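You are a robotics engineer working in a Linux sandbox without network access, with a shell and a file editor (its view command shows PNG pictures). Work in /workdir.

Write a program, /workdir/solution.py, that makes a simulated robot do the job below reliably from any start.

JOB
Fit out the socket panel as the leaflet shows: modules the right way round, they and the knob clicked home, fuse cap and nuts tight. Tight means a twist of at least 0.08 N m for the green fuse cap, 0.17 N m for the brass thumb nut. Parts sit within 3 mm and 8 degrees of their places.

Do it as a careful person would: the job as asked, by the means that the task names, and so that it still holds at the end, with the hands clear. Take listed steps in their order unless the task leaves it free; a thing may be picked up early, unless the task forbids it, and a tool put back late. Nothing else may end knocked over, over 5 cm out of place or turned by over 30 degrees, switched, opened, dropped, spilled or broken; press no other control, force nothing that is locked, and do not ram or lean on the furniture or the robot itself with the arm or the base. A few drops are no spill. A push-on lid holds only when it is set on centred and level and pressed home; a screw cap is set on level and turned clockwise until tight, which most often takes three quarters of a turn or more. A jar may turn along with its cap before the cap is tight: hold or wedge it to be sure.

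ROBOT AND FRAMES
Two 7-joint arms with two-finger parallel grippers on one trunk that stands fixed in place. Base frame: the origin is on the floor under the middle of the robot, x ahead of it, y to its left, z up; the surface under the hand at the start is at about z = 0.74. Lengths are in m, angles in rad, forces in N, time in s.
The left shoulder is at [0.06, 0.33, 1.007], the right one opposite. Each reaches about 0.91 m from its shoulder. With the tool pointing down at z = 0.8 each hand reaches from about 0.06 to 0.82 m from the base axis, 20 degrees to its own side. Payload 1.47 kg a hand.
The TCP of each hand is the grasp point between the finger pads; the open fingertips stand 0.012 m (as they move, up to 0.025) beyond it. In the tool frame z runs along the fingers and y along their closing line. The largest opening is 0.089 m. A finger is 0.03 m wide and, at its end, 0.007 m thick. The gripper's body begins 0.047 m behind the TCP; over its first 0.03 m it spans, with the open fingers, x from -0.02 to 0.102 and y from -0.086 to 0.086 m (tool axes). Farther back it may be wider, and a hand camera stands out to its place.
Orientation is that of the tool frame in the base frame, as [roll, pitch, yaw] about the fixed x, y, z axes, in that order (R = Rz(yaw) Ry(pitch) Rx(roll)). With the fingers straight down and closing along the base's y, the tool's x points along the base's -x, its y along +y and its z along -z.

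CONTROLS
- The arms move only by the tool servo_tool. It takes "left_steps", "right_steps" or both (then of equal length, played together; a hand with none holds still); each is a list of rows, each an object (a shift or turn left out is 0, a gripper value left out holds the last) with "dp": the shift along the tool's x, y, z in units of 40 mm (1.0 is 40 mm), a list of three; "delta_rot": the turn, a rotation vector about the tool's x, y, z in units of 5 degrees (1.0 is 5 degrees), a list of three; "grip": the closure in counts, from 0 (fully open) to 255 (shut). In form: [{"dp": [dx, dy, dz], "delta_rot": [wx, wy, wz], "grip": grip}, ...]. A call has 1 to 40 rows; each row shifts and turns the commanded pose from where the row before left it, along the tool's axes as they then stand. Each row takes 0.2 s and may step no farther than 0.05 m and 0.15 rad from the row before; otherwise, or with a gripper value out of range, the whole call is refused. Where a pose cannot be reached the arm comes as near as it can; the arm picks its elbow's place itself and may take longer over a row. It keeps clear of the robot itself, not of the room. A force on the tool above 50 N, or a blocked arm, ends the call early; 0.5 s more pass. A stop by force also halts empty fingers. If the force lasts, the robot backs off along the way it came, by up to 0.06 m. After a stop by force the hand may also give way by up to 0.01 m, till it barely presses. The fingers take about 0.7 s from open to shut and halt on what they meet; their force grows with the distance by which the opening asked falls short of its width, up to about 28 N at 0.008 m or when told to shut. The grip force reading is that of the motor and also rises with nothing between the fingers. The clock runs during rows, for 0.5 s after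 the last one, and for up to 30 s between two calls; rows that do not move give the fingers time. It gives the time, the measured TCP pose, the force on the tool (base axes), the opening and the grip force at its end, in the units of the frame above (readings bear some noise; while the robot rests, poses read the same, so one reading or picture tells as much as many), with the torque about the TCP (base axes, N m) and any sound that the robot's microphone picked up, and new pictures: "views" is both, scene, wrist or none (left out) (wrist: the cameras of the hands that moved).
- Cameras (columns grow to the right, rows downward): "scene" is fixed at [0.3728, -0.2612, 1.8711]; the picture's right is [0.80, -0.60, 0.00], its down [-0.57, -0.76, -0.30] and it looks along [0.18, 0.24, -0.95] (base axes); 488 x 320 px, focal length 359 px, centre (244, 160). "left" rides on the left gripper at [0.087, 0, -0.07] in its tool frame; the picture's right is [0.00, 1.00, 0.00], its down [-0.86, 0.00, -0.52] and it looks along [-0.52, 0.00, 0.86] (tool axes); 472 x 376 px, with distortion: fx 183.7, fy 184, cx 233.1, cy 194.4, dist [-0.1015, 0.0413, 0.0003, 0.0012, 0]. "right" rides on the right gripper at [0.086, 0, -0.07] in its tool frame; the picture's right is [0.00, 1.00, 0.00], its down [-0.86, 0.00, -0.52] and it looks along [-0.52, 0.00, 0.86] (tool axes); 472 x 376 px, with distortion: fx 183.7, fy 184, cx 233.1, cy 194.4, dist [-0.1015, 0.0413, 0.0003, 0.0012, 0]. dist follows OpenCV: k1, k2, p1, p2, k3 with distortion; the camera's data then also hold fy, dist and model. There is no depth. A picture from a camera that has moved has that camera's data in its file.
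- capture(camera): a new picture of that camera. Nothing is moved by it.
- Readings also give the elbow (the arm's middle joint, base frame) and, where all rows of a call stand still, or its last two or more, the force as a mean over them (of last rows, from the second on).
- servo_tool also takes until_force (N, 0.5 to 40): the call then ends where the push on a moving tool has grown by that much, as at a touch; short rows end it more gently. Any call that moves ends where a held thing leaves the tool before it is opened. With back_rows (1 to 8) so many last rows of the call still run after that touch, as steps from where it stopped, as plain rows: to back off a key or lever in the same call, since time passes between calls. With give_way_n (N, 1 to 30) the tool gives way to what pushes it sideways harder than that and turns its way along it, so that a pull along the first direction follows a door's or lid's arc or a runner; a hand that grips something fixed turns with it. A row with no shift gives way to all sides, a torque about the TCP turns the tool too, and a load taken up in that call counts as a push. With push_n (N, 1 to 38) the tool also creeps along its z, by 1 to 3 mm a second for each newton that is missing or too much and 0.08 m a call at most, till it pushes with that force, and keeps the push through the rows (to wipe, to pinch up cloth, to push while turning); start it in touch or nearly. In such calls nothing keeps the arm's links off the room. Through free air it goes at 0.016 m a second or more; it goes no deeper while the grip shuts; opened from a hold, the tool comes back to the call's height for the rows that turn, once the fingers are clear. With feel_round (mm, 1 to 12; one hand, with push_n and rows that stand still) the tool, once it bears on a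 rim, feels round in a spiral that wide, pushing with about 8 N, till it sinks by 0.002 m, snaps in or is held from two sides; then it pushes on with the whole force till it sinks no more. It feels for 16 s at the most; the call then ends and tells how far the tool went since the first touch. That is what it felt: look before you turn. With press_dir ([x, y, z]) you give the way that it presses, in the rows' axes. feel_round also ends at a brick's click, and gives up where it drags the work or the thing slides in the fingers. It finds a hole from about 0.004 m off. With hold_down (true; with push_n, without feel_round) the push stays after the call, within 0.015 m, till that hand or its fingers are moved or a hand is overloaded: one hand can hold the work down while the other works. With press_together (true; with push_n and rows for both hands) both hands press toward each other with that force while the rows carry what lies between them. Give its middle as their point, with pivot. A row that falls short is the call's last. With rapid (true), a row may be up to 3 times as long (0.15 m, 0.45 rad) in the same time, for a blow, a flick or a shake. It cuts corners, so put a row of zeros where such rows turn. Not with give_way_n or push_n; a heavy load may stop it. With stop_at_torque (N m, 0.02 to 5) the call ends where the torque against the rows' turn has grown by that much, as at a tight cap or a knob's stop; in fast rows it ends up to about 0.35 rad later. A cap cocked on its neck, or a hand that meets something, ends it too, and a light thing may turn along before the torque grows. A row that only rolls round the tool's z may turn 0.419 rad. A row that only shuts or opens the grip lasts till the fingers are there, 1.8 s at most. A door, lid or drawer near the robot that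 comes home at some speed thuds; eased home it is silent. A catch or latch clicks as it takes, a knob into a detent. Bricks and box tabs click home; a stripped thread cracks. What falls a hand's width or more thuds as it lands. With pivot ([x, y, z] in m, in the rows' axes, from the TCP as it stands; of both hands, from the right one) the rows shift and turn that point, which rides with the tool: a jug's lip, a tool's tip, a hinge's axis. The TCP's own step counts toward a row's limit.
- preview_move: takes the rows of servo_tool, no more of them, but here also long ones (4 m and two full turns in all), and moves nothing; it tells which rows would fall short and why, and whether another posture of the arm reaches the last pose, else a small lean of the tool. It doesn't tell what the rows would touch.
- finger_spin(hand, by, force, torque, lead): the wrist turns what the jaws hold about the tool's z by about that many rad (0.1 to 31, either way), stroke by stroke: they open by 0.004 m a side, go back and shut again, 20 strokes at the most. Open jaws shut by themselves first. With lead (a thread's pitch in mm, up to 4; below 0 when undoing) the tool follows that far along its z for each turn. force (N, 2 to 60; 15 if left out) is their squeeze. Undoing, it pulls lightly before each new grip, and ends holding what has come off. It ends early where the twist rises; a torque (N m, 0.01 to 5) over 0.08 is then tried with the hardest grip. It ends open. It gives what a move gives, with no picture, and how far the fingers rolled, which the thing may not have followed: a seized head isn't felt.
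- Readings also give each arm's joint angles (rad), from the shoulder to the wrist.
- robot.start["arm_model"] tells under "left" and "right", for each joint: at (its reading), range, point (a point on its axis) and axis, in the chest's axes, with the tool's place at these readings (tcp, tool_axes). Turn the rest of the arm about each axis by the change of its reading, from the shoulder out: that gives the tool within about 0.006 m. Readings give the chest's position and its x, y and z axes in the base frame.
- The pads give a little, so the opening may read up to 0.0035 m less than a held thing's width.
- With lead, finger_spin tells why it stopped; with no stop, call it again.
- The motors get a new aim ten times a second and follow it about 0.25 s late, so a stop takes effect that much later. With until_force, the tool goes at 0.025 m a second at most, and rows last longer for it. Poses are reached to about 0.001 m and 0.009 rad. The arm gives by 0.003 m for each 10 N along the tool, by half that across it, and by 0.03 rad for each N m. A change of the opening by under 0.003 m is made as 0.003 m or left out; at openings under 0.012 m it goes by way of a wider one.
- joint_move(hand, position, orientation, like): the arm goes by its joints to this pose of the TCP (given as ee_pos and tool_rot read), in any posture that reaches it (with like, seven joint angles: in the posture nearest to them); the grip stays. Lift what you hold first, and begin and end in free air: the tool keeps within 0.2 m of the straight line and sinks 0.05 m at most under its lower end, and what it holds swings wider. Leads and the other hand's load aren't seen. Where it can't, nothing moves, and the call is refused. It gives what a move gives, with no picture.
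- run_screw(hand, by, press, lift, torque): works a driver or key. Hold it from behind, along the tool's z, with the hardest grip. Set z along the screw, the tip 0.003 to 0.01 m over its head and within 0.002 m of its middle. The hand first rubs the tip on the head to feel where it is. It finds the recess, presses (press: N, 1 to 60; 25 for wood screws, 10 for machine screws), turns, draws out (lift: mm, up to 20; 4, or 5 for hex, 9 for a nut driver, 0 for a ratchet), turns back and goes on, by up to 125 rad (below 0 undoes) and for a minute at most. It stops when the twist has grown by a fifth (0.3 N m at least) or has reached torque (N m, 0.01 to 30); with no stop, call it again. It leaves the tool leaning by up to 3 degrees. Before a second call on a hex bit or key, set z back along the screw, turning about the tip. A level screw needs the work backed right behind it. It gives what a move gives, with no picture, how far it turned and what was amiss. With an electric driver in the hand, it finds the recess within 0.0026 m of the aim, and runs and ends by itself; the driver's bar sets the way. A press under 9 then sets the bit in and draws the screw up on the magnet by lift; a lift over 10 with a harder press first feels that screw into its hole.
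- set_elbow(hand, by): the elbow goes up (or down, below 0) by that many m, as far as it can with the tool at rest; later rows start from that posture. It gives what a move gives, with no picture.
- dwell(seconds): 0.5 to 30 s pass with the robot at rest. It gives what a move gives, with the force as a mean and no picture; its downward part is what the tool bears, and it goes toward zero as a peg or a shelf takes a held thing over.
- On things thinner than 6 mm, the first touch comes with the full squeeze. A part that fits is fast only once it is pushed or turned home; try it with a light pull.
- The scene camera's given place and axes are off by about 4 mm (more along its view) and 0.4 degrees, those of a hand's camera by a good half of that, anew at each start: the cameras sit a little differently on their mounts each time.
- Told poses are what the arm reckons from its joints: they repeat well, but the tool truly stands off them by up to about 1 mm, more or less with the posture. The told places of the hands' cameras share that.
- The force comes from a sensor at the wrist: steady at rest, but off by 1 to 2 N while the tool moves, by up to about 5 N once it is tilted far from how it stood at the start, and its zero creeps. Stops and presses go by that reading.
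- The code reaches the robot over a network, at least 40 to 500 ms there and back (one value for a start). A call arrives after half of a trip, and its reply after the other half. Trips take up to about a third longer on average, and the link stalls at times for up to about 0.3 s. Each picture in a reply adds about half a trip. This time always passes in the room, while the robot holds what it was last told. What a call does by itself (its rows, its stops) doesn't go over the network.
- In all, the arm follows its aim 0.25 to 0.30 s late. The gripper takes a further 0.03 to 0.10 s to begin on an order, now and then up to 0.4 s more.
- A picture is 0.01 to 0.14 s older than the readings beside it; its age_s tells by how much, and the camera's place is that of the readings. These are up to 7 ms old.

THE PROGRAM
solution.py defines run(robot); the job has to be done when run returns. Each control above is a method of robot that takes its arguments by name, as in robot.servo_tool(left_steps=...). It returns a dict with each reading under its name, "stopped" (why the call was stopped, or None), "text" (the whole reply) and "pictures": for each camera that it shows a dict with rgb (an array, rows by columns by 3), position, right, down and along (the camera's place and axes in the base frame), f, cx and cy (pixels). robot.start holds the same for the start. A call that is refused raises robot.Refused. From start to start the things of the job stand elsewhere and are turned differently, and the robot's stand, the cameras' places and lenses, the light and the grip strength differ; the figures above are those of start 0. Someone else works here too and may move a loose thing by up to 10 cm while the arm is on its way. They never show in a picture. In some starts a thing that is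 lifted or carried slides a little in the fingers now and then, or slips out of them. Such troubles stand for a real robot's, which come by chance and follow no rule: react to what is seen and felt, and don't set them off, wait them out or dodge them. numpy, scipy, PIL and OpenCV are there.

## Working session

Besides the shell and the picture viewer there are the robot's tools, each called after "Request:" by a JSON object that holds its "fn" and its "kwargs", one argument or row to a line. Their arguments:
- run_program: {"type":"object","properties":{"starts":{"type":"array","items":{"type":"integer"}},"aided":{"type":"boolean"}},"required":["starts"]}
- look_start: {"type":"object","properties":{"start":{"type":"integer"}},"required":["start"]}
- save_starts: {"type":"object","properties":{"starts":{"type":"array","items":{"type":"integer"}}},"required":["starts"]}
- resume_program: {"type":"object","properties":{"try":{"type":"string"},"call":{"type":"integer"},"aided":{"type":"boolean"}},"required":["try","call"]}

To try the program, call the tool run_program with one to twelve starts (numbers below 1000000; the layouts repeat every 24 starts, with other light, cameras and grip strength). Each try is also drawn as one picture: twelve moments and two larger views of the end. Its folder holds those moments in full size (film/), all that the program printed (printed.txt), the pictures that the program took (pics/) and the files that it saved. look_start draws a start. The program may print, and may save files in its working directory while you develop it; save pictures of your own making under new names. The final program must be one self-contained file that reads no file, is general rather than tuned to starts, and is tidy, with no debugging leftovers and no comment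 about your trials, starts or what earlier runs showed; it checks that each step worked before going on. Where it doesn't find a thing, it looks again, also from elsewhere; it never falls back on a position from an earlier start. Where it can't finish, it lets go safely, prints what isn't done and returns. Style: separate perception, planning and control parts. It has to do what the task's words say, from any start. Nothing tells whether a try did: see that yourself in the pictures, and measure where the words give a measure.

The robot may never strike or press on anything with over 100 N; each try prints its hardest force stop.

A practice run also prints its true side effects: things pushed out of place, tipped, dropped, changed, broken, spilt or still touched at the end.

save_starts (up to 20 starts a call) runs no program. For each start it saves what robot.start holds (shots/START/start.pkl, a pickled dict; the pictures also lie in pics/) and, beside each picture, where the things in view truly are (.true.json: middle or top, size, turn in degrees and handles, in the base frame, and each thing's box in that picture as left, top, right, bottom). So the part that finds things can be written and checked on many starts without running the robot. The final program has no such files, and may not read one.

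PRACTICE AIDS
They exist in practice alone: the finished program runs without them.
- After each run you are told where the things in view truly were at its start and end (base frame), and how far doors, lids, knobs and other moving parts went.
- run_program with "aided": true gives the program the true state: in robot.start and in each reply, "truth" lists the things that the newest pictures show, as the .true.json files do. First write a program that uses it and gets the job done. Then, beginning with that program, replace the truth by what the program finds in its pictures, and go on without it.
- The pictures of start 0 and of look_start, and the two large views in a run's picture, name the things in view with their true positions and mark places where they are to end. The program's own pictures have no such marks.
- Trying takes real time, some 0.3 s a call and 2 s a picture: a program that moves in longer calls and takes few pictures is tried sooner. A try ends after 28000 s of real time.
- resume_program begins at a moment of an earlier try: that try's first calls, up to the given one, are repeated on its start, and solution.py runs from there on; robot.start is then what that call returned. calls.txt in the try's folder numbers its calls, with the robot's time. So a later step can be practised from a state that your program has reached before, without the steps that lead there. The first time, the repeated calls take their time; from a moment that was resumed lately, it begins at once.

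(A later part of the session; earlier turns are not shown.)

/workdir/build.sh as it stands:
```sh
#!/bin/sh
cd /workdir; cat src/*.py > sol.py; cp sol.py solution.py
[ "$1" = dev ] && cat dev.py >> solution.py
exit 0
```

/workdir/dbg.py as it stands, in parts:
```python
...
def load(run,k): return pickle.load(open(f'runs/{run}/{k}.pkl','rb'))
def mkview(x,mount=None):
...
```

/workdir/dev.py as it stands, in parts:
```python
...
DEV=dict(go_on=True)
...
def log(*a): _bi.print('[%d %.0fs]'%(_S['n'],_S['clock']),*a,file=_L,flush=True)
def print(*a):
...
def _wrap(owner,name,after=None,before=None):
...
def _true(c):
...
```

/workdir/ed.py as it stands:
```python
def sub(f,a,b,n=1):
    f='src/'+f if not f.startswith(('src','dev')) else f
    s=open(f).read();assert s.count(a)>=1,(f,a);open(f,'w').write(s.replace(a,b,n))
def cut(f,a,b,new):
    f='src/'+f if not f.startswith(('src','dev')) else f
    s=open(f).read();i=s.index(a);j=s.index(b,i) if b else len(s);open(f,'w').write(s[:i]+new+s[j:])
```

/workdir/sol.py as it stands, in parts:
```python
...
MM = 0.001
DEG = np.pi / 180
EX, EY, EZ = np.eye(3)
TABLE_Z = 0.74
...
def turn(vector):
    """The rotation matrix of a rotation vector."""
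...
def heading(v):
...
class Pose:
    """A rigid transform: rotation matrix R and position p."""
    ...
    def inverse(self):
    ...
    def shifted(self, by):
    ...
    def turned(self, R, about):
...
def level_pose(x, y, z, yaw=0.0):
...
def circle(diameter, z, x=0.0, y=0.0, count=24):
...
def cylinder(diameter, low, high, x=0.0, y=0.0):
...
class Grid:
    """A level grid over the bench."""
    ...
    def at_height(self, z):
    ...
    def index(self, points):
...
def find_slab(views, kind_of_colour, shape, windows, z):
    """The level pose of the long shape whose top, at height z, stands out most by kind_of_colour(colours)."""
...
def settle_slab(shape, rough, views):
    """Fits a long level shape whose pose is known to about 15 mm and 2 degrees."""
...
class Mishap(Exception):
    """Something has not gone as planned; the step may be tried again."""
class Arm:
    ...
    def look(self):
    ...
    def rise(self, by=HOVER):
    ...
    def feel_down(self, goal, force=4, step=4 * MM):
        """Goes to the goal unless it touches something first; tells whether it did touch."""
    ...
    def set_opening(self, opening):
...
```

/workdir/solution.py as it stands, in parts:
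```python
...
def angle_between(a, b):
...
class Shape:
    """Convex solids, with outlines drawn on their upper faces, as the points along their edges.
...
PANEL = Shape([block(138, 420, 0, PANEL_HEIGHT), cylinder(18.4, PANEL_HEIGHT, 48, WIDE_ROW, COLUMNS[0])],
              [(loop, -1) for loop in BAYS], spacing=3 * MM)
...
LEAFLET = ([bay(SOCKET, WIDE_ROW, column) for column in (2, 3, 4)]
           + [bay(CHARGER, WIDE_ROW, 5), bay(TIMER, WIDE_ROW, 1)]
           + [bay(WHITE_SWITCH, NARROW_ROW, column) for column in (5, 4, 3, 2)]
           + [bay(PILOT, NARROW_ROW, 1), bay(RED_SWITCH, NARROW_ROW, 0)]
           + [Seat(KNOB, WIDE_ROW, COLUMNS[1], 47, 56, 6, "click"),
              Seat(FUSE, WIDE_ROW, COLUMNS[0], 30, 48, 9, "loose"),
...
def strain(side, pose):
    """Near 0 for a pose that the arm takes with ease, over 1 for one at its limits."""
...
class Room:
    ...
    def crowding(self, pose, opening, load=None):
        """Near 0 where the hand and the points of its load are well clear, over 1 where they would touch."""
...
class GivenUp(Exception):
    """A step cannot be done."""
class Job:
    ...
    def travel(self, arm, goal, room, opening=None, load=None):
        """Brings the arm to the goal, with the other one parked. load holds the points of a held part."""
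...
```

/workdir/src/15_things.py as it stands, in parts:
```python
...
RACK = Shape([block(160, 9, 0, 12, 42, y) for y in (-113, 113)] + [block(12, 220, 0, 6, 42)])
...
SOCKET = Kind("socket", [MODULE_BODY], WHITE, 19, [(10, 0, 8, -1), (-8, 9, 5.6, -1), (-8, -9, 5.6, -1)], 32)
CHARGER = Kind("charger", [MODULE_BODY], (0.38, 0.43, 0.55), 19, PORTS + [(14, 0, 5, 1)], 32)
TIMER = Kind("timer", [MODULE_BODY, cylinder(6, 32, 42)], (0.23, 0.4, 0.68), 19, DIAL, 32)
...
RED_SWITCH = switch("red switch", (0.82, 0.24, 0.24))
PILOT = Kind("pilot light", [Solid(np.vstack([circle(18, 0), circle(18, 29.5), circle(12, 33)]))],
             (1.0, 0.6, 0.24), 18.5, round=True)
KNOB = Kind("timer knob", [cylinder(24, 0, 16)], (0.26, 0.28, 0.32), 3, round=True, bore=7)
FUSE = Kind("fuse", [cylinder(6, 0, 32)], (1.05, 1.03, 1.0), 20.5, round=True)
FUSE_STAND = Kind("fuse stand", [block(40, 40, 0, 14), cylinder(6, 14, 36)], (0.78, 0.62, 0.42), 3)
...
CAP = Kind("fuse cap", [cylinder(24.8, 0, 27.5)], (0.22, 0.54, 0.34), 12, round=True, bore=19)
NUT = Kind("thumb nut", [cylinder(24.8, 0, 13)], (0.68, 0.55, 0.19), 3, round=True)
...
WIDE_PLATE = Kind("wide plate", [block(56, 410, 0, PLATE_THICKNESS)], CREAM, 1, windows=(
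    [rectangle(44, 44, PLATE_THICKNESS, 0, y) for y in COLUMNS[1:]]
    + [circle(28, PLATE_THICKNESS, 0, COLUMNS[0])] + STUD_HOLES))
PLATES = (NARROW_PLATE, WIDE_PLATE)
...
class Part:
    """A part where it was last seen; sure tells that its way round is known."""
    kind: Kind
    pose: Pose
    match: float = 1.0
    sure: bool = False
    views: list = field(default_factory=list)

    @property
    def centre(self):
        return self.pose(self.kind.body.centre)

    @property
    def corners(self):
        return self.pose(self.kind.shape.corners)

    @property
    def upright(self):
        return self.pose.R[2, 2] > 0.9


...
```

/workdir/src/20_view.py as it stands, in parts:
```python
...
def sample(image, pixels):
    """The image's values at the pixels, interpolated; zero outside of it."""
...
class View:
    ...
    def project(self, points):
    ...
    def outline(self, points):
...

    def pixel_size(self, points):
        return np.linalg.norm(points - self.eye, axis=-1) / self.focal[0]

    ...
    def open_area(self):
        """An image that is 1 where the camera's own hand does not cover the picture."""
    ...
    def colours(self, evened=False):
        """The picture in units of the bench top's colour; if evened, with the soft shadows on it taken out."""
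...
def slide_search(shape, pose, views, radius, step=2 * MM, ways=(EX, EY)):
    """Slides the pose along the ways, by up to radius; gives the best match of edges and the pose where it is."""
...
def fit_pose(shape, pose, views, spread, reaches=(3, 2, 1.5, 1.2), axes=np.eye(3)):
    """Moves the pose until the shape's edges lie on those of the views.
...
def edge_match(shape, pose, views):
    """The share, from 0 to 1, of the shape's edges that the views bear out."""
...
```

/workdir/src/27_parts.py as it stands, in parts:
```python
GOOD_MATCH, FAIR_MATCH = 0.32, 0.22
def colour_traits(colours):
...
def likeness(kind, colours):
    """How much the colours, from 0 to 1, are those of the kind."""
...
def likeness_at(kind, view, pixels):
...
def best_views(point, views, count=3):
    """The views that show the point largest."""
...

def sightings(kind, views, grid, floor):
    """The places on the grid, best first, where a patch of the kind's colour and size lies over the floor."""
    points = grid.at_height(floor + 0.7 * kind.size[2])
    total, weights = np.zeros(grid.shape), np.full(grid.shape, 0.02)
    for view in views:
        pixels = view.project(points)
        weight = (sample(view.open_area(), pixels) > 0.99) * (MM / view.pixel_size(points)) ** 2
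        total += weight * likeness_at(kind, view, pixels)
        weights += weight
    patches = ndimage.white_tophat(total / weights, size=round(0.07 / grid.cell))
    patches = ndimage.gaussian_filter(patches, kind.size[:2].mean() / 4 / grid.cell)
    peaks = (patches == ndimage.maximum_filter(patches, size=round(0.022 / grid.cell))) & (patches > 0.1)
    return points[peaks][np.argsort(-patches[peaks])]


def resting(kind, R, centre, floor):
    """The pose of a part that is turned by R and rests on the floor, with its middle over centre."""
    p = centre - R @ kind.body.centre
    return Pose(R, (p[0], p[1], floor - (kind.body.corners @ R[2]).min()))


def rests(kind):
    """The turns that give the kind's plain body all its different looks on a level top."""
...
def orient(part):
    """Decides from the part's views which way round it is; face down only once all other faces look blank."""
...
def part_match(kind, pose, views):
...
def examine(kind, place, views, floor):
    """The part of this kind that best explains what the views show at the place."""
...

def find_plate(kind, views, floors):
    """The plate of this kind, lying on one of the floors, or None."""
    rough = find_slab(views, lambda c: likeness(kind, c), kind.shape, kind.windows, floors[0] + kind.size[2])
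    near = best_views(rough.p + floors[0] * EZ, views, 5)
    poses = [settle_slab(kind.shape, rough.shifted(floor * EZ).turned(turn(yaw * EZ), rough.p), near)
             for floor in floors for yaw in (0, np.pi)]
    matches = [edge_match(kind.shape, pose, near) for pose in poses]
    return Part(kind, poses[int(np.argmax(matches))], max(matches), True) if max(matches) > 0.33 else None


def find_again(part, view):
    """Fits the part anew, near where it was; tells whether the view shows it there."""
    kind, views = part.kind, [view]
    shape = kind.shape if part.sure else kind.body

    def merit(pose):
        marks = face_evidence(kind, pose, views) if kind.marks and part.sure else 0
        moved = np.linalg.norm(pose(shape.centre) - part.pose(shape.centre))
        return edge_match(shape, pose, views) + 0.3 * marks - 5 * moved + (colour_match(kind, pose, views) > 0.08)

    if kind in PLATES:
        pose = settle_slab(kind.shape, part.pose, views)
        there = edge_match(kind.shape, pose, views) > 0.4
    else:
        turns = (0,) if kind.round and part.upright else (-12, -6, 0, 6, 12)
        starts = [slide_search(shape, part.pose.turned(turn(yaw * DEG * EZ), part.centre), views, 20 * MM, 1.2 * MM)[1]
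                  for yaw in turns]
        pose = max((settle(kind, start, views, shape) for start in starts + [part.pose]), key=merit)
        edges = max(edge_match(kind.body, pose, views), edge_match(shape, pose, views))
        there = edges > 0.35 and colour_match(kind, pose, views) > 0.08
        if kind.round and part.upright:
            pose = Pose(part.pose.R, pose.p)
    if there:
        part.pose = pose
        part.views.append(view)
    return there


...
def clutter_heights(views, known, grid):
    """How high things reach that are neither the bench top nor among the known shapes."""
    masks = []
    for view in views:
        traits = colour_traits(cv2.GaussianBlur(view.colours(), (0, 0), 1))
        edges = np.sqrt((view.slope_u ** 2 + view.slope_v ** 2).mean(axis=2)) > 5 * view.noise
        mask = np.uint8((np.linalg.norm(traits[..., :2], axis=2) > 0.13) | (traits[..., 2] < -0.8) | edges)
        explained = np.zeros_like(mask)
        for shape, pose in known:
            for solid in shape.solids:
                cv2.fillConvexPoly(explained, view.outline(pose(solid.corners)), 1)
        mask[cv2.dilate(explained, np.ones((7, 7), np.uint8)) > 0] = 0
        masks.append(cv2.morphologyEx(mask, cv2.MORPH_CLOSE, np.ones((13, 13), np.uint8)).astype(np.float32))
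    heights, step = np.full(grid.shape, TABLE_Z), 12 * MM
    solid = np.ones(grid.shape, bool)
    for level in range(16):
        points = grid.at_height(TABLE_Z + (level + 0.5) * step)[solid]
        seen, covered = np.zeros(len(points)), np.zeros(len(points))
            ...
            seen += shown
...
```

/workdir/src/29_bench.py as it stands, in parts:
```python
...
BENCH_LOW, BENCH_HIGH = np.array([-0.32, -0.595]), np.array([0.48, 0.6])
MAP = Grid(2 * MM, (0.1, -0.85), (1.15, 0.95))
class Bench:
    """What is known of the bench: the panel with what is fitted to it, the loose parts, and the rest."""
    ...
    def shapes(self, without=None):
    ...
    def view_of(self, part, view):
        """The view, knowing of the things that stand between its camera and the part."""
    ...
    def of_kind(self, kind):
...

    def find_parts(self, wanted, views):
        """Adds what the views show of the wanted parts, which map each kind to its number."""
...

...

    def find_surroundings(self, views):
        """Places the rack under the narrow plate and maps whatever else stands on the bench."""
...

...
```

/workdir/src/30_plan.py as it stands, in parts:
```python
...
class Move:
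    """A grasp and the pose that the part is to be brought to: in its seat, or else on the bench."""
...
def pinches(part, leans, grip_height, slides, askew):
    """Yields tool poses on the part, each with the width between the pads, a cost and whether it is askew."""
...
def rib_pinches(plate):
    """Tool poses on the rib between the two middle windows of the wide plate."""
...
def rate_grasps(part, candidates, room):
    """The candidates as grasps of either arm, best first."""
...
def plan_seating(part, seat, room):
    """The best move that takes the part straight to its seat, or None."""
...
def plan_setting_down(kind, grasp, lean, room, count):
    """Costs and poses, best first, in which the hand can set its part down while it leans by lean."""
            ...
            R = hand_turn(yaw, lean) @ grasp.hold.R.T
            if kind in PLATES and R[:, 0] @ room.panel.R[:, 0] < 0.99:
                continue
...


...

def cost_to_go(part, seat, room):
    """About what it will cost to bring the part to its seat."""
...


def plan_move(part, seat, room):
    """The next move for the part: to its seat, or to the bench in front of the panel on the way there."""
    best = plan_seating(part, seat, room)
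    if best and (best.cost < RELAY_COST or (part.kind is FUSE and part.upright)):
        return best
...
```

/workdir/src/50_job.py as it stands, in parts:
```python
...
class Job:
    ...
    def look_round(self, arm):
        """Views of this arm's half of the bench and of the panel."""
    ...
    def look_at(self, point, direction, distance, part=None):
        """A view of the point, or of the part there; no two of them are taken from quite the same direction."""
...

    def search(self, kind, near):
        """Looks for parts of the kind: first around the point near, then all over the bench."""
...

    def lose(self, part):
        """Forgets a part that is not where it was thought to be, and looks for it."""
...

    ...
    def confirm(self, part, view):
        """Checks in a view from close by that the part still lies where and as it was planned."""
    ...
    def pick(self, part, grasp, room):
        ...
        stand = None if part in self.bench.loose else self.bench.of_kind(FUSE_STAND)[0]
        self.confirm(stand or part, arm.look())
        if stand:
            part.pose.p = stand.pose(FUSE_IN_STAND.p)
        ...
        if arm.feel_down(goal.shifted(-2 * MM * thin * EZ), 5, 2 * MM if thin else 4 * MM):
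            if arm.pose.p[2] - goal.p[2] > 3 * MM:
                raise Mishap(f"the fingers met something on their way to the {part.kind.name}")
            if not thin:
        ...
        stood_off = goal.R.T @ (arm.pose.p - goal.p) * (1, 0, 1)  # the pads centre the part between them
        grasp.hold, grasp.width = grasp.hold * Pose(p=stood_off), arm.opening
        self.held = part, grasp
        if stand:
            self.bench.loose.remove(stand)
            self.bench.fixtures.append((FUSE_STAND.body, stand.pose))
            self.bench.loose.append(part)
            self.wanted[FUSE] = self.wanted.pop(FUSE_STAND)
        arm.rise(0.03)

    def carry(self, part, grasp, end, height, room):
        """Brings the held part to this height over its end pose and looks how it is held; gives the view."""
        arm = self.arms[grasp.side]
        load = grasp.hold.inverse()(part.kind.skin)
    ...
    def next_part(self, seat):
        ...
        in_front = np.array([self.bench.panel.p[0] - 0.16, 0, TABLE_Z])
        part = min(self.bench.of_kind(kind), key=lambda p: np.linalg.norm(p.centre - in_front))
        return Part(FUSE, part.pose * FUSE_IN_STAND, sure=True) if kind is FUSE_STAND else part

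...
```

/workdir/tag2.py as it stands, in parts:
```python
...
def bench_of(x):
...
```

```bash
cd /workdir; cp -r src src_021; cat > e.py <<'E'
from ed import *
sub('15_things.py','''    """A part where it was last seen; sure tells that its way round is known."""''',
'''    """A part where it was last seen.

    sure tells that its way round is known, perched that it has fallen onto or against something.
    """''')
sub('15_things.py','''    views: list = field(default_factory=list)
''','''    views: list = field(default_factory=list)
    perched: bool = False
''')
sub('15_things.py','[cylinder(6, 0, 32)], (1.05, 1.03, 1.0)','[cylinder(6, 0, 32)], (1.15, 1.07, 1.0)')
cut('27_parts.py','def sightings(','def resting(','''def blend(points, views, measure):
    """The mean of measure(view, pixels) at the points, over the views that show them; close views count most."""
    total, weights = 0.0, 0.02
    for view in views:
        pixels = view.project(points)
        weight = (sample(view.open_area(), pixels) > 0.99) * (MM / view.pixel_size(points)) ** 2
        total, weights = total + weight * measure(view, pixels), weights + weight
    return total / weights


def patches(kind, shares, grid):
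    """The cells of the grid, best first, around which the shares of the kind's colour form a patch of its size."""
    shares = ndimage.white_tophat(shares, size=round(0.07 / grid.cell))
    shares = ndimage.gaussian_filter(shares, kind.size[:2].mean() / 4 / grid.cell)
    peaks = (shares == ndimage.maximum_filter(shares, size=round(0.022 / grid.cell))) & (shares > 0.1)
    return tuple(np.argwhere(peaks)[np.argsort(-shares[peaks])].T)


def sightings(kind, views, grid, floor):
    """The places on the grid, best first, where a patch of the kind's colour and size lies over the floor."""
    points = grid.at_height(floor + 0.7 * kind.size[2])
    return points[patches(kind, blend(points, views, lambda view, pixels: likeness_at(kind, view, pixels)), grid)]


''')
cut('27_parts.py','def find_plate(','def find_again(','''def fit_any_way(shape, starts, views, radius, ways, count):
    """The match and the pose of the shape where it may lie tilted: the best of the starts are fitted freely."""
    tries = sorted((slide_search(shape, start, views, radius, ways=ways) for start in starts), key=lambda t: -t[0])
    spread = np.repeat([4 * MM, 20 * DEG], 3)
    poses = [fit_pose(shape, pose, views, spread, (5, 4, 3, 3, 2, 2, 1.5)) for _, pose in tries[:count]]
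    return poses


def examine_perched(kind, place, views):
    """The part of this kind that best explains the views, with its middle near the place and turned any way."""
    turns = rests(kind) + list(Rotation.random(40 if kind.round else 160, random_state=0).as_matrix())
    starts = [Pose(R, place - R @ kind.body.centre) for R in turns]
    poses = fit_any_way(kind.body, starts, views, 12 * MM, (EX, EY, EZ), 16)
    matches = [part_match(kind, pose, views) for pose in poses]
    return Part(kind, poses[int(np.argmax(matches))], max(matches), True, perched=True)


def find_plate(kind, views, floors):
    """The plate of this kind, lying on one of the floors or else perched, or None."""
    rough = find_slab(views, lambda c: likeness(kind, c), kind.shape, kind.windows, floors[0] + kind.size[2])
    near = best_views(rough.p + floors[0] * EZ, views, 5)
    roughs = [rough * level_pose(0, 0, 0, yaw) for yaw in (0, np.pi)]
    poses = [settle_slab(kind.shape, pose.shifted(floor * EZ), near) for floor in floors for pose in roughs]
    found = [Part(kind, pose, edge_match(kind.shape, pose, near), True) for pose in poses]
    if max(plate.match for plate in found) < 0.6:
        starts = [pose * Pose(turn(np.array([pitch, roll, 0]) * DEG), (0, 0, TABLE_Z + z * MM)) for pose in roughs
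                  for z in (10, 22, 34, 46) for pitch in (-5, 0, 5) for roll in (-25, 0, 25)]
        found += [Part(kind, pose, edge_match(kind.shape, pose, near) - 0.08, True, perched=True)
                  for pose in fit_any_way(kind.shape, starts, near, 24 * MM, (EX, EY), 10)]
    plate = max(found, key=lambda plate: plate.match)
    return plate if plate.match > 0.33 else None


def find_lying_fuse(views, grid, bare=True):
    """The fuse on a bare cell of the grid, or None. It is known by its cream middle between bluish ends."""
    def warmth(view, pixels):
        traits = colour_traits(sample(view.colours(), pixels))
        return np.clip(traits[..., 0] - traits[..., 1], -0.2, 0.2)

    tint = np.float32(blend(grid.at_height(TABLE_Z + 4 * MM), views, warmth))
    reach = round(0.018 / grid.cell)
    offsets = np.dstack(np.mgrid[-reach:reach + 1, -reach:reach + 1]) * grid.cell / MM
    best = 0.5, None
    for yaw in np.arange(0, 180, 3) * DEG:
        along, across = np.moveaxis(np.abs(offsets @ turn(yaw * EZ)[:2, :2]), -1, 0)
        pattern = np.interp(along, (8, 10, 15, 17), (1, -1, -1, 0)) * np.interp(across, (1.5, 4), (1, 0))
        match = np.pad(cv2.matchTemplate(tint, np.float32(pattern), cv2.TM_CCOEFF_NORMED), reach) * bare
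        at = np.unravel_index(match.argmax(), grid.shape)
        if match[at] > best[0]:
            best = match[at], resting(FUSE, turn(yaw * EZ) @ turn(np.pi / 2 * EY), np.r_[grid.xy[at], 0], TABLE_Z)
    return best[1] and Part(FUSE, best[1], best[0], True)


''')
sub('27_parts.py','''        there = edge_match(kind.shape, pose, views) > 0.4
''','''        there = edge_match(kind.shape, pose, views) > 0.4
    elif kind is FUSE and not part.upright:
        found = find_lying_fuse(views, Grid(0.5 * MM, part.centre[:2] - 0.04, part.centre[:2] + 0.04))
        there = found is not None
        pose = there and max((found.pose, found.pose.turned(turn(np.pi * EZ), found.centre)),
                             key=lambda pose: pose.R[:, 2] @ part.pose.R[:, 2])
''')
sub('27_parts.py','''    """The match and the pose of the shape where it may lie tilted: the best of the starts are fitted freely."""''','''    """Poses for a shape that may lie tilted: the starts that slide into place best, each fitted freely."""''')
sub('27_parts.py','''    poses = [fit_pose(shape, pose, views, spread, (5, 4, 3, 3, 2, 2, 1.5)) for _, pose in tries[:count]]
    return poses
''','''    return [fit_pose(shape, pose, views, spread, (5, 4, 3, 3, 2, 2, 1.5)) for _, pose in tries[:count]]
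''')
sub('27_parts.py','''        explained = np.zeros_like(mask)
        for shape, pose in known:
            for solid in shape.solids:
                cv2.fillConvexPoly(explained, view.outline(pose(solid.corners)), 1)
        mask[cv2.dilate(explained, np.ones((7, 7), np.uint8)) > 0] = 0
''','''        mask[view.covered_by(known, 3)] = 0
''')
sub('20_view.py','''    def pixel_size(''','''    def covered_by(self, shapes, margin):
        """An image that tells where the shapes show at their poses, or within margin pixels."""
        covered = np.zeros(self.image.shape[:2], np.uint8)
        for shape, pose in shapes:
            for solid in shape.solids:
                cv2.fillConvexPoly(covered, self.outline(pose(solid.corners)), 1)
        return cv2.dilate(covered, np.ones((2 * margin + 1,) * 2, np.uint8)) > 0

    def pixel_size(''')
cut('29_bench.py','    def find_parts(','    def find_surroundings(','''    def _grid(self, cell):
        """A grid over the free part of the bench, and the heights of the known things on it."""
        grid = Grid(cell, self.panel.p[:2] + BENCH_LOW, self.panel.p[:2] + BENCH_HIGH)
        return grid, self.heights()[MAP.index(grid.xy)]

    def find_parts(self, wanted, views):
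        """Adds what the views show of the wanted parts, which map each kind to its number; tells whether any."""
        (grid, heights), found, known = self._grid(2.5 * MM), [], len(self.loose)
        for kind, count in wanted.items():
            if kind in PLATES:
                found.append(find_plate(kind, views, (TABLE_Z + RACK.high[2], TABLE_Z)))
            elif kind is FUSE:
                fine, fine_heights = self._grid(1.5 * MM)
                bare = (fine_heights < TABLE_Z + MM) & self._may_hold_part(fine.at_height(TABLE_Z))
                found.append(find_lying_fuse(views, fine, bare))
            else:
                places = [place for place in sightings(kind, views, grid, TABLE_Z)
                          if heights[grid.index(place)] < place[2] and self._may_hold_part(place)]
                found += [examine(kind, place, views, TABLE_Z) for place in places[:14 + 5 * count]]
        for part in sorted((part for part in found if part), key=lambda part: -part.match):
            apart = all(np.linalg.norm(part.centre - other.centre) > 18 * MM for other in self.loose)
            if part.match > FAIR_MATCH and apart and len(self.of_kind(part.kind)) < wanted[part.kind]:
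                if not part.sure:
                    orient(part)
                if part.match > GOOD_MATCH or (part.sure and part.kind.marks):
                    self.loose.append(part)
        return len(self.loose) > known

    def _may_hold_part(self, places):
        far, left, _ = np.moveaxis(self.panel.inverse()(places), -1, 0)
        return (far < 0.3) | (np.abs(left) > 0.2)

    def perches(self, kind, views):
        """Places on or beside the known things, best first, where the kind's colour shows and should not."""
        known = [(other, self.panel * pose) for other, pose in self.fitted] + [(p.kind, p.pose) for p in self.loose]
        alike = [(other.shape, pose) for other, pose in known if likeness(kind, other.colour) > 0.05]
        masks = {view: np.float32(likeness(kind, view.colours()) * ~view.covered_by(alike, 2)) for view in views}
        grid, heights = self._grid(2.5 * MM)
        beside = ndimage.maximum_filter(heights, round(0.05 / grid.cell))
        levels = TABLE_Z + np.arange(5, 80, 5) * MM
        shares = np.zeros((len(levels), *grid.shape))
        for share, z in zip(shares, levels):
            cells = (beside > TABLE_Z + MM) & (beside < 1) & (z > heights - 5 * MM) & (z < beside + kind.size.max())
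            share[cells] = blend(grid.at_height(z)[cells], views, lambda view, pixels: sample(masks[view], pixels))
        shares = ndimage.gaussian_filter(shares, (1, *[kind.size.min() / 4 / grid.cell] * 2))
        cells = patches(kind, shares.max(axis=0), grid)
        return np.c_[grid.xy[cells], levels[shares.argmax(axis=0)[cells]]]

    def find_perched(self, kind, place, views):
        """Adds the part that close views show perched about the place; tells whether they do."""
        places = [other for other in self.perches(kind, views) if np.linalg.norm((other - place)[:2]) < 0.03]
        if places:
            guess = Part(kind, Pose(p=places[0] - kind.body.centre))
            part = examine_perched(kind, places[0], [self.view_of(guess, view) for view in views])
            if part.match > FAIR_MATCH:
                self.loose.append(part)
                return True
        return False

''')
# planning
sub('30_plan.py','''def cost_to_go(''','''def plan_rescue(part, room):
    """The move that takes a perched part, as well as it can be got at, to the bench in front of the panel."""
    kind, height = part.kind, np.ptp(part.corners[:, 2])
    candidates = list(rib_pinches(part)) if kind is WIDE_PLATE else []
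    for share in (0, 0.3, 0.5, 0.7):
        candidates += [(pose, width + 3 * MM, cost + share, True) for pose, width, cost, _ in pinches(
            part, np.array([0, 15, 30]) * DEG, share * height, np.array([0, -6, 6]) * MM, kind not in PLATES)]
    for grasp in rate_grasps(part, candidates, room)[:10]:
        lean = np.arcsin(np.clip((part.pose * grasp.hold).R[2, 0], -1, 1))
        for cost, end in plan_setting_down(kind, grasp, lean, room, 12)[:1]:
            grasp.askew = True
            return Move(grasp, end, grasp.cost + cost, False)
    return None


def cost_to_go(''')
sub('30_plan.py','''    best = plan_seating(part, seat, room)
    if best and (best.cost''','''    if part.perched:
        return plan_rescue(part, room)
    best = plan_seating(part, seat, room)
    if best and (best.cost''')
sub('30_plan.py','''R[:, 0] @ room.panel.R[:, 0] < 0.99:''','''R[:, 1] @ room.panel.R[:, 1] < 0.985:''')
cut('50_job.py','    def search(','    def lose(','''    def look_closely(self, point, spread, distance):
        """Three views of the point from all round, each about spread off the vertical."""
        return [self.look_at(point, EZ + spread * side, distance) for side in circle(2000, 0, count=3)]

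    def find_in(self, kind, views):
        """Looks for parts of the kind on the bench and then on other things; tells whether one was found."""
        if self.bench.find_parts({kind: self.wanted[kind]}, views):
            return True
        places = [] if kind in PLATES else self.bench.perches(kind, views)[:3]
        return any(self.bench.find_perched(kind, place, self.look_closely(place, 0.55, 0.19)) for place in places)

    def search(self, kind, near):
        """Looks for parts of the kind: first around the point near, then all over the bench."""
        if near is None or not self.find_in(kind, self.look_closely(np.r_[near[:2], TABLE_Z], 0.35, 0.27)):
            self.find_in(kind, [view for arm in self.arms.values() for view in self.look_round(arm)])

''')
sub('50_job.py','''        self.confirm(stand or part, arm.look())
''','''        if not part.perched:
            self.confirm(stand or part, arm.look())
''')
sub('50_job.py','''            if arm.pose.p[2] - goal.p[2] > 3 * MM:
''','''            if arm.pose.p[2] - goal.p[2] > (6 if part.perched else 3) * MM:
''')
sub('50_job.py','''        grasp.hold, grasp.width = grasp.hold * Pose(p=stood_off), arm.opening
''','''        grasp.hold, grasp.width = grasp.hold * Pose(p=stood_off), arm.opening
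        if part.perched and arm.feel_down(arm.aim.shifted(0.02 * EZ), 7):
            arm.set_opening(grasp.opening)
            raise Mishap(f"what was taken for the {part.kind.name} does not come away")
''')
sub('50_job.py','''key=lambda p: np.linalg.norm(p.centre - in_front))''','''key=lambda p: np.linalg.norm(p.centre - in_front) - p.perched)''')
sub('50_job.py','''                arm.rise(0.03)
        if self.held:
''','''                arm.rise(0.03)
        for part in [part for part in self.bench.loose if part.perched and not self.held]:
            self.lose(part)
        if self.held:
''')
E
python e.py; ./build.sh; cat > t9.py <<'E'
from dbg import *
from tag2 import bench_of
import time
true=resting(FUSE,turn(46*DEG*EZ)@turn(np.pi/2*EY),np.array([.451,.150,.743]),TABLE_Z)
V={}
for k in range(23,31):
    x=load('021_start5','v%03d'%k);v=V[k]=mkview(x,x['mount'])
    p=Part(FUSE,true.shifted(np.array([.004,-.006,0])),sure=True);t=time.time();r=find_again(p,v)
    f=find_lying_fuse([v],Grid(.5*MM,p.centre[:2]-.04,p.centre[:2]+.04))
    print(k,r,(p.centre*1000).round(1),'%.1f'%(heading(p.pose.R[:,2])/DEG),f and f.match,time.time()-t)
x=load('021_start5','v023');b=Bench(Pose(*x['panel']));b0=bench_of(x);b.fitted=b0.fitted
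for vs in ([23],[24],[23,24]):
    b.loose=list(b0.loose);t=time.time()
    print(vs,b.find_parts({FUSE:1},[V[k] for k in vs]),b.loose[-1].centre,b.loose[-1].match,time.time()-t)
for run in ('017_start6','017_start9','017_start12'):
    x=load(run,'v013');b=Bench(Pose(*x['panel']));b0=bench_of(x);b.loose=b0.loose
    M={y['cam']:y['mount'] for y in (load(run,'v%03d'%j) for j in range(12,40))}
    vs=[mkview(y,M[y['cam']]) for y in (load(run,'v%03d'%j) for j in range(12))]
    print(run,b.find_parts({FUSE:1},vs),b.loose[-1].centre,b.loose[-1].match)
    for kind in (SOCKET,CHARGER,TIMER,RED_SWITCH,PILOT,KNOB,FUSE,CAP,NUT):
        t=time.time();print('  ',kind.name,(b.perches(kind,vs)*1000).round().tolist()[:6],'%.1f'%(time.time()-t))
E
python t9.py
```

```text
23 True [450.5 149.5 743. ] 45.0 0.7229639 0.07742047309875488
24 True [452.5 148.5 743. ] 45.0 0.5910581 0.07575178146362305
25 True [452.  148.5 743. ] 45.0 0.59007007 0.07457900047302246
26 False [455. 144. 743.] 46.0 None 0.0748751163482666
27 True [451. 149. 743.] 45.0 0.58407265 0.07450318336486816
28 True [449.5 149.  743. ] 42.0 0.7644003 0.07567977905273438
29 True [452.5 149.  743. ] 48.0 0.5341332 0.07616591453552246
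30 True [450.  148.5 743. ] 42.0 0.66584414 0.07558417320251465
[23] True [ 0.676  -0.0653  0.743 ] 1.0 0.25815534591674805
[24] True [ 0.643  -0.0833  0.743 ] 1.0 0.2593722343444824
[23, 24] True [0.754  0.0067 0.743 ] 0.6494227 0.29266858100891113
017_start6 True [ 0.3389 -0.44    0.743 ] 1.0
   socket [[400.0, 437.0, 785.0], [835.0, 110.0, 790.0], [443.0, 467.0, 790.0], [825.0, -28.0, 795.0], [760.0, -260.0, 785.0], [813.0, -170.0, 780.0]] 0.5
   charger [[558.0, -163.0, 775.0], [555.0, -93.0, 775.0], [550.0, 197.0, 785.0], [553.0, -40.0, 780.0], [620.0, 20.0, 775.0], [610.0, -165.0, 775.0]] 0.5
   timer [] 0.5
   red switch [] 0.4
   pilot light [[595.0, 162.0, 790.0]] 0.5
   timer knob [[555.0, 20.0, 775.0], [533.0, 20.0, 775.0], [580.0, 195.0, 785.0], [605.0, 192.0, 780.0], [550.0, 200.0, 795.0], [613.0, -160.0, 775.0]] 0.4
   fuse [[858.0, 237.0, 745.0], [833.0, -35.0, 785.0], [835.0, -15.0, 785.0], [845.0, 100.0, 780.0], [843.0, 55.0, 780.0], [855.0, 182.0, 770.0]] 0.4
   fuse cap [] 0.4
   thumb nut [[595.0, 162.0, 790.0]] 0.4
017_start9 True [0.4778 0.3602 0.743 ] 0.5337414
   socket [[820.0, -88.0, 790.0], [817.0, 15.0, 790.0], [720.0, 162.0, 790.0], [640.0, 210.0, 790.0], [862.0, -290.0, 775.0], [762.0, -310.0, 780.0]] 0.5
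   charger [[552.0, -90.0, 775.0], [547.0, -210.0, 790.0], [555.0, -140.0, 775.0], [557.0, 147.0, 775.0], [610.0, -215.0, 775.0], [617.0, -30.0, 775.0]] 0.5
   timer [] 0.5
   red switch [] 0.4
   pilot light [[595.0, 112.0, 790.0]] 0.4
   timer knob [[552.0, -30.0, 780.0], [530.0, -30.0, 780.0], [552.0, -145.0, 775.0], [525.0, -88.0, 775.0], [610.0, -210.0, 780.0], [555.0, -203.0, 775.0]] 0.4
   fuse [[835.0, -95.0, 785.0], [837.0, -113.0, 780.0], [830.0, 12.0, 785.0], [832.0, -8.0, 785.0], [840.0, -175.0, 780.0], [840.0, -145.0, 780.0]] 0.4
   fuse cap [] 0.4
   thumb nut [[595.0, 112.0, 790.0]] 0.4
017_start12 True [ 0.2857 -0.4481  0.743 ] 1.0
   socket [[815.0, 86.0, 795.0], [820.0, -27.0, 790.0], [805.0, -277.0, 770.0], [707.0, -257.0, 805.0], [850.0, -249.0, 785.0], [835.0, 313.0, 745.0]] 0.5
   charger [[557.0, 196.0, 775.0], [555.0, -92.0, 775.0], [552.0, -37.0, 775.0], [557.0, -157.0, 775.0], [525.0, -157.0, 775.0], [617.0, 21.0, 775.0]] 0.5
   timer [] 0.5
   red switch [] 0.4
   pilot light [[595.0, 163.0, 790.0]] 0.4
   timer knob [[530.0, 21.0, 775.0], [520.0, 193.0, 775.0], [522.0, -94.0, 775.0], [577.0, 196.0, 780.0], [522.0, -37.0, 775.0], [612.0, -162.0, 780.0]] 0.4
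   fuse [[837.0, -57.0, 780.0], [837.0, -39.0, 780.0], [832.0, -12.0, 780.0], [830.0, 106.0, 785.0], [825.0, 186.0, 780.0], [827.0, 216.0, 780.0]] 0.4
   fuse cap [] 0.4
   thumb nut [[595.0, 163.0, 790.0]] 0.4
```

```bash
cd /workdir; cat > e.py <<'E'
from ed import *
cut('27_parts.py','def find_lying_fuse(','def find_again(','''def find_lying_fuse(views, grid, bare=True):
    """The fuse on a bare cell of the grid, or None. It is known by its cream middle between bluish ends."""
    def warmth(view, pixels):
        traits = colour_traits(sample(view.colours(), pixels))
        return np.clip(traits[..., 0] - traits[..., 1], -0.15, 0.15)

    tint = np.float32(blend(grid.at_height(TABLE_Z + 4 * MM), views, warmth))
    reach = round(0.022 / grid.cell)
    offsets = np.dstack(np.mgrid[-reach:reach + 1, -reach:reach + 1]) * grid.cell / MM
    best = 0.55, None
    for yaw in np.arange(0, 180, 3) * DEG:
        along, across = np.moveaxis(np.abs(offsets @ turn(yaw * EZ)[:2, :2]), -1, 0)
        window = (along < 20) & (across < 9)
        pattern = np.interp(along, (8, 10, 15, 17), (1, -0.7, -0.7, 0)) * np.interp(across, (1.5, 4), (1, 0))
        pattern = window * (pattern - pattern[window].mean()) / pattern[window].std()
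        agreement, mean, square = (cv2.filter2D(image, -1, kernel / window.sum())
                                   for image, kernel in ((tint, pattern), (tint, window), (tint ** 2, window)))
        match = bare * agreement / np.sqrt(np.maximum(square - mean ** 2, 0) + 0.02 ** 2)
        at = np.unravel_index(match.argmax(), grid.shape)
        if match[at] > best[0]:
            best = match[at], resting(FUSE, turn(yaw * EZ) @ turn(np.pi / 2 * EY), np.r_[grid.xy[at], 0], TABLE_Z)
    return best[1] and Part(FUSE, best[1], best[0], True)


''')
E
python e.py; sed -i 's/best = 0.55, None/best = 0.3, None/' src/27_parts.py; ./build.sh; sed -i '/for kind in (SOCKET/,$d' t9.py; python t9.py;  sed -i 's/best = 0.3, None/best = 0.55, None/' src/27_parts.py; python -c "
from dbg import *
for k in (83,84,90,20):
  x=load('021_start5','v%03d'%k);print(len(x['truth']),[t['name'][:12] for t in x['truth']])
print(x['truth'][0])"
```

```text
23 True [450.5 149.5 743. ] 45.0 0.70373803 0.5729484558105469
24 True [452. 149. 743.] 45.0 0.5683905 0.5710196495056152
25 True [451.5 148.5 743. ] 45.0 0.57969743 0.5671577453613281
26 True [449.5 148.  743. ] 39.0 0.48143843 0.5705015659332275
27 True [451.  149.5 743. ] 45.0 0.5977834 0.5760316848754883
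28 True [449.5 149.  743. ] 42.0 0.7848978 0.5694320201873779
29 True [452.5 149.5 743. ] 48.0 0.50086546 0.5772008895874023
30 True [450.  148.5 743. ] 42.0 0.6854101 0.5752887725830078
[23] True [0.451  0.1492 0.743 ] 0.6896 2.3405511379241943
[24] True [0.4525 0.1492 0.743 ] 0.5607722 2.3767340183258057
[23, 24] True [0.451  0.1492 0.743 ] 0.64798456 2.411299467086792
017_start6 True [ 0.6674 -0.0875  0.743 ] 0.55331665
017_start9 True [0.6758 0.0677 0.743 ] 0.53830403
017_start12 True [0.6667 0.1579 0.743 ] 0.5518488
16 ['white cartri', 'narrow cover', 'wide cover p', 'white socket', 'white socket', 'white socket', 'grey charger', 'blue timer m', 'white switch', 'white switch', 'white switch', 'white switch', 'red switch m', 'amber pilot ', 'black timer ', 'green fuse c']
16 ['white cartri', 'narrow cover', 'wide cover p', 'white socket', 'white socket', 'white socket', 'grey charger', 'blue timer m', 'white switch', 'white switch', 'white switch', 'white switch', 'red switch m', 'amber pilot ', 'black timer ', 'green fuse c']
16 ['white cartri', 'narrow cover', 'wide cover p', 'white socket', 'white socket', 'white socket', 'grey charger', 'blue timer m', 'white switch', 'white switch', 'white switch', 'white switch', 'red switch m', 'amber pilot ', 'black timer ', 'green fuse c']
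16 ['narrow cover', 'wide cover p', 'white socket', 'white socket', 'white socket', 'grey charger', 'blue timer m', 'white switch', 'white switch', 'white switch', 'white switch', 'red switch m', 'amber pilot ', 'black timer ', 'green fuse c', 'brass thumb ']
{'name': 'narrow cover plate', 'centre': [0.707, 0.022, 0.756], 'size': [0.41, 0.046, 0.008], 'yaw': -87.0, 'tilt': 0, 'foot_top_z': [0.752, 0.76]}
```

```bash
cd /workdir; cat > e.py <<'E'
from ed import *
sub('27_parts.py','''def find_lying_fuse(views, grid, bare=True):
    """The fuse on a bare cell of the grid, or None. It is known by its cream middle between bluish ends."""
    def warmth(view, pixels):
        traits = colour_traits(sample(view.colours(), pixels))
        return np.clip(traits[..., 0] - traits[..., 1], -0.15, 0.15)
''','''def find_lying_fuse(views, grid, known=(), bare=True):
    """The fuse on a bare cell of the grid, or None. It is known by its cream middle between bluish ends."""
    def warmth(view, pixels):
        traits = colour_traits(view.colours()) * ~view.covered_by(known, 2)[..., None]
        return sample(np.clip(traits[..., 0] - traits[..., 1], -0.15, 0.15), pixels)
''')
sub('27_parts.py','best = 0.55, None','best = 0.45, None')
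sub('27_parts.py','Grid(0.5 * MM, part.centre','Grid(0.7 * MM, part.centre')
sub('29_bench.py','''                fine, fine_heights = self._grid(1.5 * MM)
                bare = (fine_heights < TABLE_Z + MM) & self._may_hold_part(fine.at_height(TABLE_Z))
                found.append(find_lying_fuse(views, fine, bare))
''','''                fine = self._grid(1.5 * MM)[0]
                found.append(find_lying_fuse(views, fine, self.shapes(), self._may_hold_part(fine.at_height(TABLE_Z))))
''')
sub('29_bench.py','''        masks = {view: np.float32(''','''        if kind in (NUT, PILOT):  # the fuse holder is of brass
            alike.append((Shape(PANEL.solids[1:]), self.panel))
        masks = {view: np.float32(''')
E
python e.py; ./build.sh; sed -i 's/b.loose=b0.loose$/b.loose=b0.loose/' t9.py; python t9.py
cat > exp_drop.py <<'E'
_NM={'socket':'socket','charger':'charger','timer':'blue timer','white switch':'white switch','red switch':'red switch','pilot light':'pilot','timer knob':'knob','fuse':'cartridge','fuse cap':'fuse cap','thumb nut':'thumb','narrow plate':'narrow cover','wide plate':'wide cover'}
_rng=np.random.default_rng(DEV.get('seed',0));_D=dict(seat=None,left=0)
_carry=Job.carry
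def _carry2(job,part,grasp,end,height,room):
    if _D['left'] and not part.perched and not grasp.askew and part.upright:
        _D['left']-=1;arm=job.arms[grasp.side];seat=_D['seat']
        if part.kind in PLATES: spot=np.array([_rng.uniform(-.08,.12),_rng.uniform(-.02,.02),0])
        elif _rng.random()<.25: spot=np.array([seat.x,seat.y,0])*MM+_rng.normal(0,.004,3)*(1,1,0)
        else: spot=np.array([_rng.uniform(-.075,.075) if _rng.random()<.8 else _rng.uniform(.08,.17),_rng.uniform(-.2,.2),0])
        p=job.bench.panel(spot);held=arm.pose*grasp.hold.inverse()
        goal=arm.aim.shifted(np.r_[p[:2]-held.p[:2],.815+_rng.uniform(0,.02)-held.p[2]])
        if strain(arm.side,goal)<1 and room.crowding(goal,arm.opening+.01,grasp.hold.inverse()(part.kind.skin))<1:
            job.travel(arm,goal,room,load=grasp.hold.inverse()(part.kind.skin))
            arm.set_opening(arm.opening+.012);arm.set_opening(arm.opening);arm.set_opening(0)
            log('DROPPED',part.kind.name,'at',spot*1000);_D['at']=p
            raise Mishap('dropped on purpose')
        _D['left']+=1
    return _carry(job,part,grasp,end,height,room)
Job.carry=_carry2
def _unknown(job,kind):
    known=[p.centre for p in job.bench.loose if not p.perched]+[(job.bench.panel*pose)(k.body.centre) for k,pose in job.bench.fitted]
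    return [t for t in _S['truth'] if _NM.get(kind.name,'?') in t['name'] and all(np.linalg.norm(np.array(t['centre'])-c)>.012 for c in known)]
_wrap(Bench,'perches',lambda r,c,s,kind,views:log('PERCHES',[v.id for v in views],(r[:4]*1000).round().tolist()))
_wrap(G,'examine_perched',lambda r,c,kind,place,views:log('PERCHED %.2f'%r.match,r.centre*1000,'tilt %.0f'%(angle_between(r.pose.R[:,2],EZ)/DEG),_true(r.pose(kind.shape.centre))))
_search=Job.search
def _search2(job,kind,near):
    before=list(job.bench.loose)
    if near is None: return _search(job,kind,near)
    job.find_in(kind,job.look_closely(np.r_[near[:2],TABLE_Z],.35,.27));T=_unknown(job,kind)
    new=[p for p in job.bench.loose if p not in before]
    good=[p for p in new if any(np.linalg.norm(np.array(t['centre'])-p.pose(kind.shape.centre))<.012 for t in _S['truth']+[]) or kind is NUT]
    log('FOUND',kind.name,[(p.centre*1000,'%.2f'%p.match,p.perched,_true(p.pose(kind.shape.centre))) for p in new],'UNKNOWN',[(t['centre'],t['yaw'],t['tilt']) for t in T])
    if not good:
        job.bench.loose=before
        if not T: return _search(job,kind,None)
        t=min(T,key=lambda t:np.linalg.norm(t['centre']-near));c=np.array(t['centre']);log('MISSED',kind.name,t)
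        views=job.look_closely(c,.55,.19)
        if kind in PLATES: part=Part(kind,Pose(turn((t['yaw']+90)*DEG*EZ),c-4*MM*EZ),sure=True,perched=True)
        else: part=examine_perched(kind,c,views)
        job.bench.loose.append(part)
Job.search=_search2
_fill3=Job.fill
def _fill4(job,seat):
    if seat in job.done: return
    _D.update(seat=seat,left=DEV.get('drops',1));_S['skips']=min(_S.get('skips',0),0)
    _fill3(job,seat)
    if seat is LEAFLET[DEV.get('last',19)]: raise GivenUp('end of experiment')
Job.fill=_fill4
E
./build.sh dev; cat exp_drop.py >> solution.py; python -c "import solution"
```

```text
23 True [450.  149.5 743. ] 42.0 0.7027989 0.4812939167022705
24 True [452.1 148.8 743. ] 45.0 0.5676235 0.496518611907959
25 True [451.4 148.8 743. ] 45.0 0.5830226 0.48033595085144043
26 False [455. 144. 743.] 46.0 None 0.4803657531738281
27 True [450.7 149.5 743. ] 42.0 0.60878307 0.4803352355957031
28 True [450.  149.5 743. ] 42.0 0.7868404 0.48312807083129883
29 True [452.1 149.5 743. ] 48.0 0.5106336 0.4927482604980469
30 True [450.  148.8 743. ] 42.0 0.6829376 0.494915246963501
[23] True [0.451  0.1492 0.743 ] 0.6884903 2.295508861541748
[24] True [0.4525 0.1492 0.743 ] 0.55837315 2.2736775875091553
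[23, 24] True [0.451  0.1492 0.743 ] 0.6465577 2.318594455718994
017_start6 True [ 0.6689 -0.0875  0.743 ] 0.61925036
017_start9 True [ 0.6833 -0.1618  0.743 ] 0.61019677
017_start12 True [0.6712 0.1579 0.743 ] 0.61545634
```

```bash
cd /workdir; cat > e.py <<'E'
from ed import *
cut('27_parts.py','def find_lying_fuse(','def find_again(','''def find_lying_fuse(views, grid, known=(), bare=True):
    """What looks most like the fuse on a bare cell of the grid: a cream middle between bluish ends."""
    def warmth(view, pixels):
        traits = colour_traits(view.colours()) * ~view.covered_by(known, 2)[..., None]
        return sample(np.clip(traits[..., 0] - traits[..., 1], -0.15, 0.15), pixels)

    def mean(image, weights):
        return cv2.filter2D(image, -1, weights / np.abs(weights).sum())

    tint, found = np.float32(blend(grid.at_height(TABLE_Z + 4 * MM), views, warmth)), []
    reach = round(0.022 / grid.cell)
    offsets = np.dstack(np.mgrid[-reach:reach + 1, -reach:reach + 1]) * grid.cell / MM
    for yaw in np.arange(0, 180, 3) * DEG:
        along, across = np.moveaxis(offsets @ turn(yaw * EZ)[:2, :2], -1, 0)
        middle, first, last = (np.clip(half + 0.5 - np.abs(along - at), 0, 1) * np.clip(3 - np.abs(across), 0, 1)
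                               for at, half in ((0, 8), (-12.5, 3), (12.5, 3)))
        flanks = [mean(tint, 1.0 * (np.abs(along) < 16) * (np.abs(across - at) < 2)) for at in (-8, 8)]
        warm, cool = mean(tint, middle) - np.maximum(*flanks), np.minimum(*flanks) - np.maximum(mean(tint, first), mean(tint, last))
        match = bare * (warm + cool + 2 * np.minimum(warm, cool))
        at = np.unravel_index(match.argmax(), grid.shape)
        pose = resting(FUSE, turn(yaw * EZ) @ turn(np.pi / 2 * EY), np.r_[grid.xy[at], 0], TABLE_Z)
        found.append(Part(FUSE, pose, 4 * match[at], True))
    return max(found, key=lambda part: part.match)


''')
sub('27_parts.py','there = found is not None\n        pose = there and max((found.pose, found.pose.turned(turn(np.pi * EZ), found.centre)),\n                             key=','there = found.match > FAIR_MATCH\n        pose = max((found.pose, found.pose.turned(turn(np.pi * EZ), found.centre)),\n                   key=')
E
python e.py; ./build.sh; sed -i "s/print(run,b.find_parts({FUSE:1},vs),b.loose\[-1\].centre,b.loose\[-1\].match)/g=b._grid(1.5*MM)[0];f=find_lying_fuse(vs,g,b.shapes(),b._may_hold_part(g.at_height(.74)));print(run,f.centre,f.match)/" t9.py; python t9.py
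```

```text
23 True [451.4 148.8 743. ] 48.0 0.7674045 0.7972350120544434
24 True [452.1 148.1 743. ] 42.0 0.5583489 0.8015081882476807
25 True [451.4 148.8 743. ] 45.0 0.5440166 0.8120753765106201
26 True [471.7 145.3 743. ] -21.0 0.54215 0.8057916164398193
27 True [452.1 148.8 743. ] 48.0 0.7233224 0.8282136917114258
28 True [449.3 148.1 743. ] 48.0 0.5230399 0.8723552227020264
29 True [452.8 150.2 743. ] 48.0 0.5098167 0.8441290855407715
30 True [451.4 148.1 743. ] 54.0 0.5054524 0.8437314033508301
[23] True [0.6715 0.1342 0.743 ] 0.7811208 4.112347602844238
[24] True [0.7    0.0532 0.743 ] 0.97097814 4.131284952163696
[23, 24] True [0.7015 0.0397 0.743 ] 0.9570447 4.122473955154419
017_start6 [0.7769 0.046  0.743 ] 0.68659544
017_start9 [0.6923 0.0062 0.743 ] 0.5983839
017_start12 [ 0.6922 -0.0056  0.743 ] 0.6657114
```

```bash
cd /workdir; cat > e.py <<'E'
from ed import *
cut('27_parts.py','def find_lying_fuse(','def find_again(','''def find_lying_fuse(views, grid, known=(), bare=True):
    """What looks most like the fuse on a bare cell of the grid: a cream middle between bluish ends."""
    def warmth(view, pixels):
        traits = colour_traits(view.colours()) * ~view.covered_by(known, 2)[..., None]
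        return sample(np.clip(traits[..., 0] - traits[..., 1], -0.15, 0.15), pixels)

    tint, found = np.float32(blend(grid.at_height(TABLE_Z + 4 * MM), views, warmth)), []
    reach = round(0.022 / grid.cell)
    offsets = np.dstack(np.mgrid[-reach:reach + 1, -reach:reach + 1]) * grid.cell / MM
    for yaw in np.arange(0, 180, 3) * DEG:
        along, across = np.moveaxis(offsets @ turn(yaw * EZ)[:2, :2], -1, 0)
        window = (np.abs(along) < 20) & (np.abs(across) < 9)
        rod = np.interp(np.abs(along), (8, 10, 15, 17), (1, -0.7, -0.7, 0)) * np.interp(np.abs(across), (1.5, 4), (1, 0))
        mean, square = (cv2.filter2D(image, -1, window / window.sum()) for image in (tint, tint ** 2))
        pattern = window * (rod - rod[window].mean()) / rod[window].std() / window.sum()
        match = cv2.filter2D(tint, -1, pattern) / np.sqrt(np.maximum(square - mean ** 2, 0) + 0.02 ** 2)
        for end in (np.maximum(-rod, 0) * (along * way > 0) for way in (-1, 1)):
            match -= np.clip(0.12 + 3 * cv2.filter2D(tint, -1, end / end.sum()), 0, 1)
        at = np.unravel_index((bare * match).argmax(), grid.shape)
        pose = resting(FUSE, turn(yaw * EZ) @ turn(np.pi / 2 * EY), np.r_[grid.xy[at], 0], TABLE_Z)
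        found.append(Part(FUSE, pose, match[at] - 0.1, True))
    return max(found, key=lambda part: part.match)


''')
E
python e.py; ./build.sh;python t9.py
```

```text
23 True [450.  149.5 743. ] 42.0 0.6027989 0.8399081230163574
24 True [452.1 148.8 743. ] 45.0 0.4676235 0.8449218273162842
25 True [451.4 148.8 743. ] 45.0 0.4830226 0.8338932991027832
26 True [450.  148.1 743. ] 42.0 0.3254131 0.8299236297607422
27 True [451.4 148.8 743. ] 48.0 0.46151498 0.8367054462432861
28 True [449.3 148.8 743. ] 42.0 0.6199045 0.8357291221618652
29 True [452.8 149.5 743. ] 48.0 0.4112971 0.8310163021087646
30 True [450.  148.8 743. ] 45.0 0.5819308 0.8201956748962402
[23] True [0.451  0.1492 0.743 ] 0.58849025 4.030924320220947
[24] True [0.4525 0.1492 0.743 ] 0.45837316 4.086955308914185
[23, 24] True [0.451  0.1492 0.743 ] 0.54655766 4.160447359085083
017_start6 [0.6464 0.5275 0.743 ] 0.34076533
017_start9 [0.6188 0.5522 0.743 ] 0.35420167
017_start12 [0.6457 0.5734 0.743 ] 0.38606775
```

```bash
cd /workdir; cat > e.py <<'E'
from ed import *
sub('29_bench.py','''                found.append(find_lying_fuse(views, fine, self.shapes(), self._may_hold_part(fine.at_height(TABLE_Z))))
''','''                bare = self.clutter[MAP.index(fine.xy)] < TABLE_Z + MM
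                found.append(find_lying_fuse(views, fine, self.shapes(), bare))
''')
E
python e.py; ./build.sh dev; cat exp_drop.py >> solution.py; python -c "import solution"
```

```text
(no output)
```

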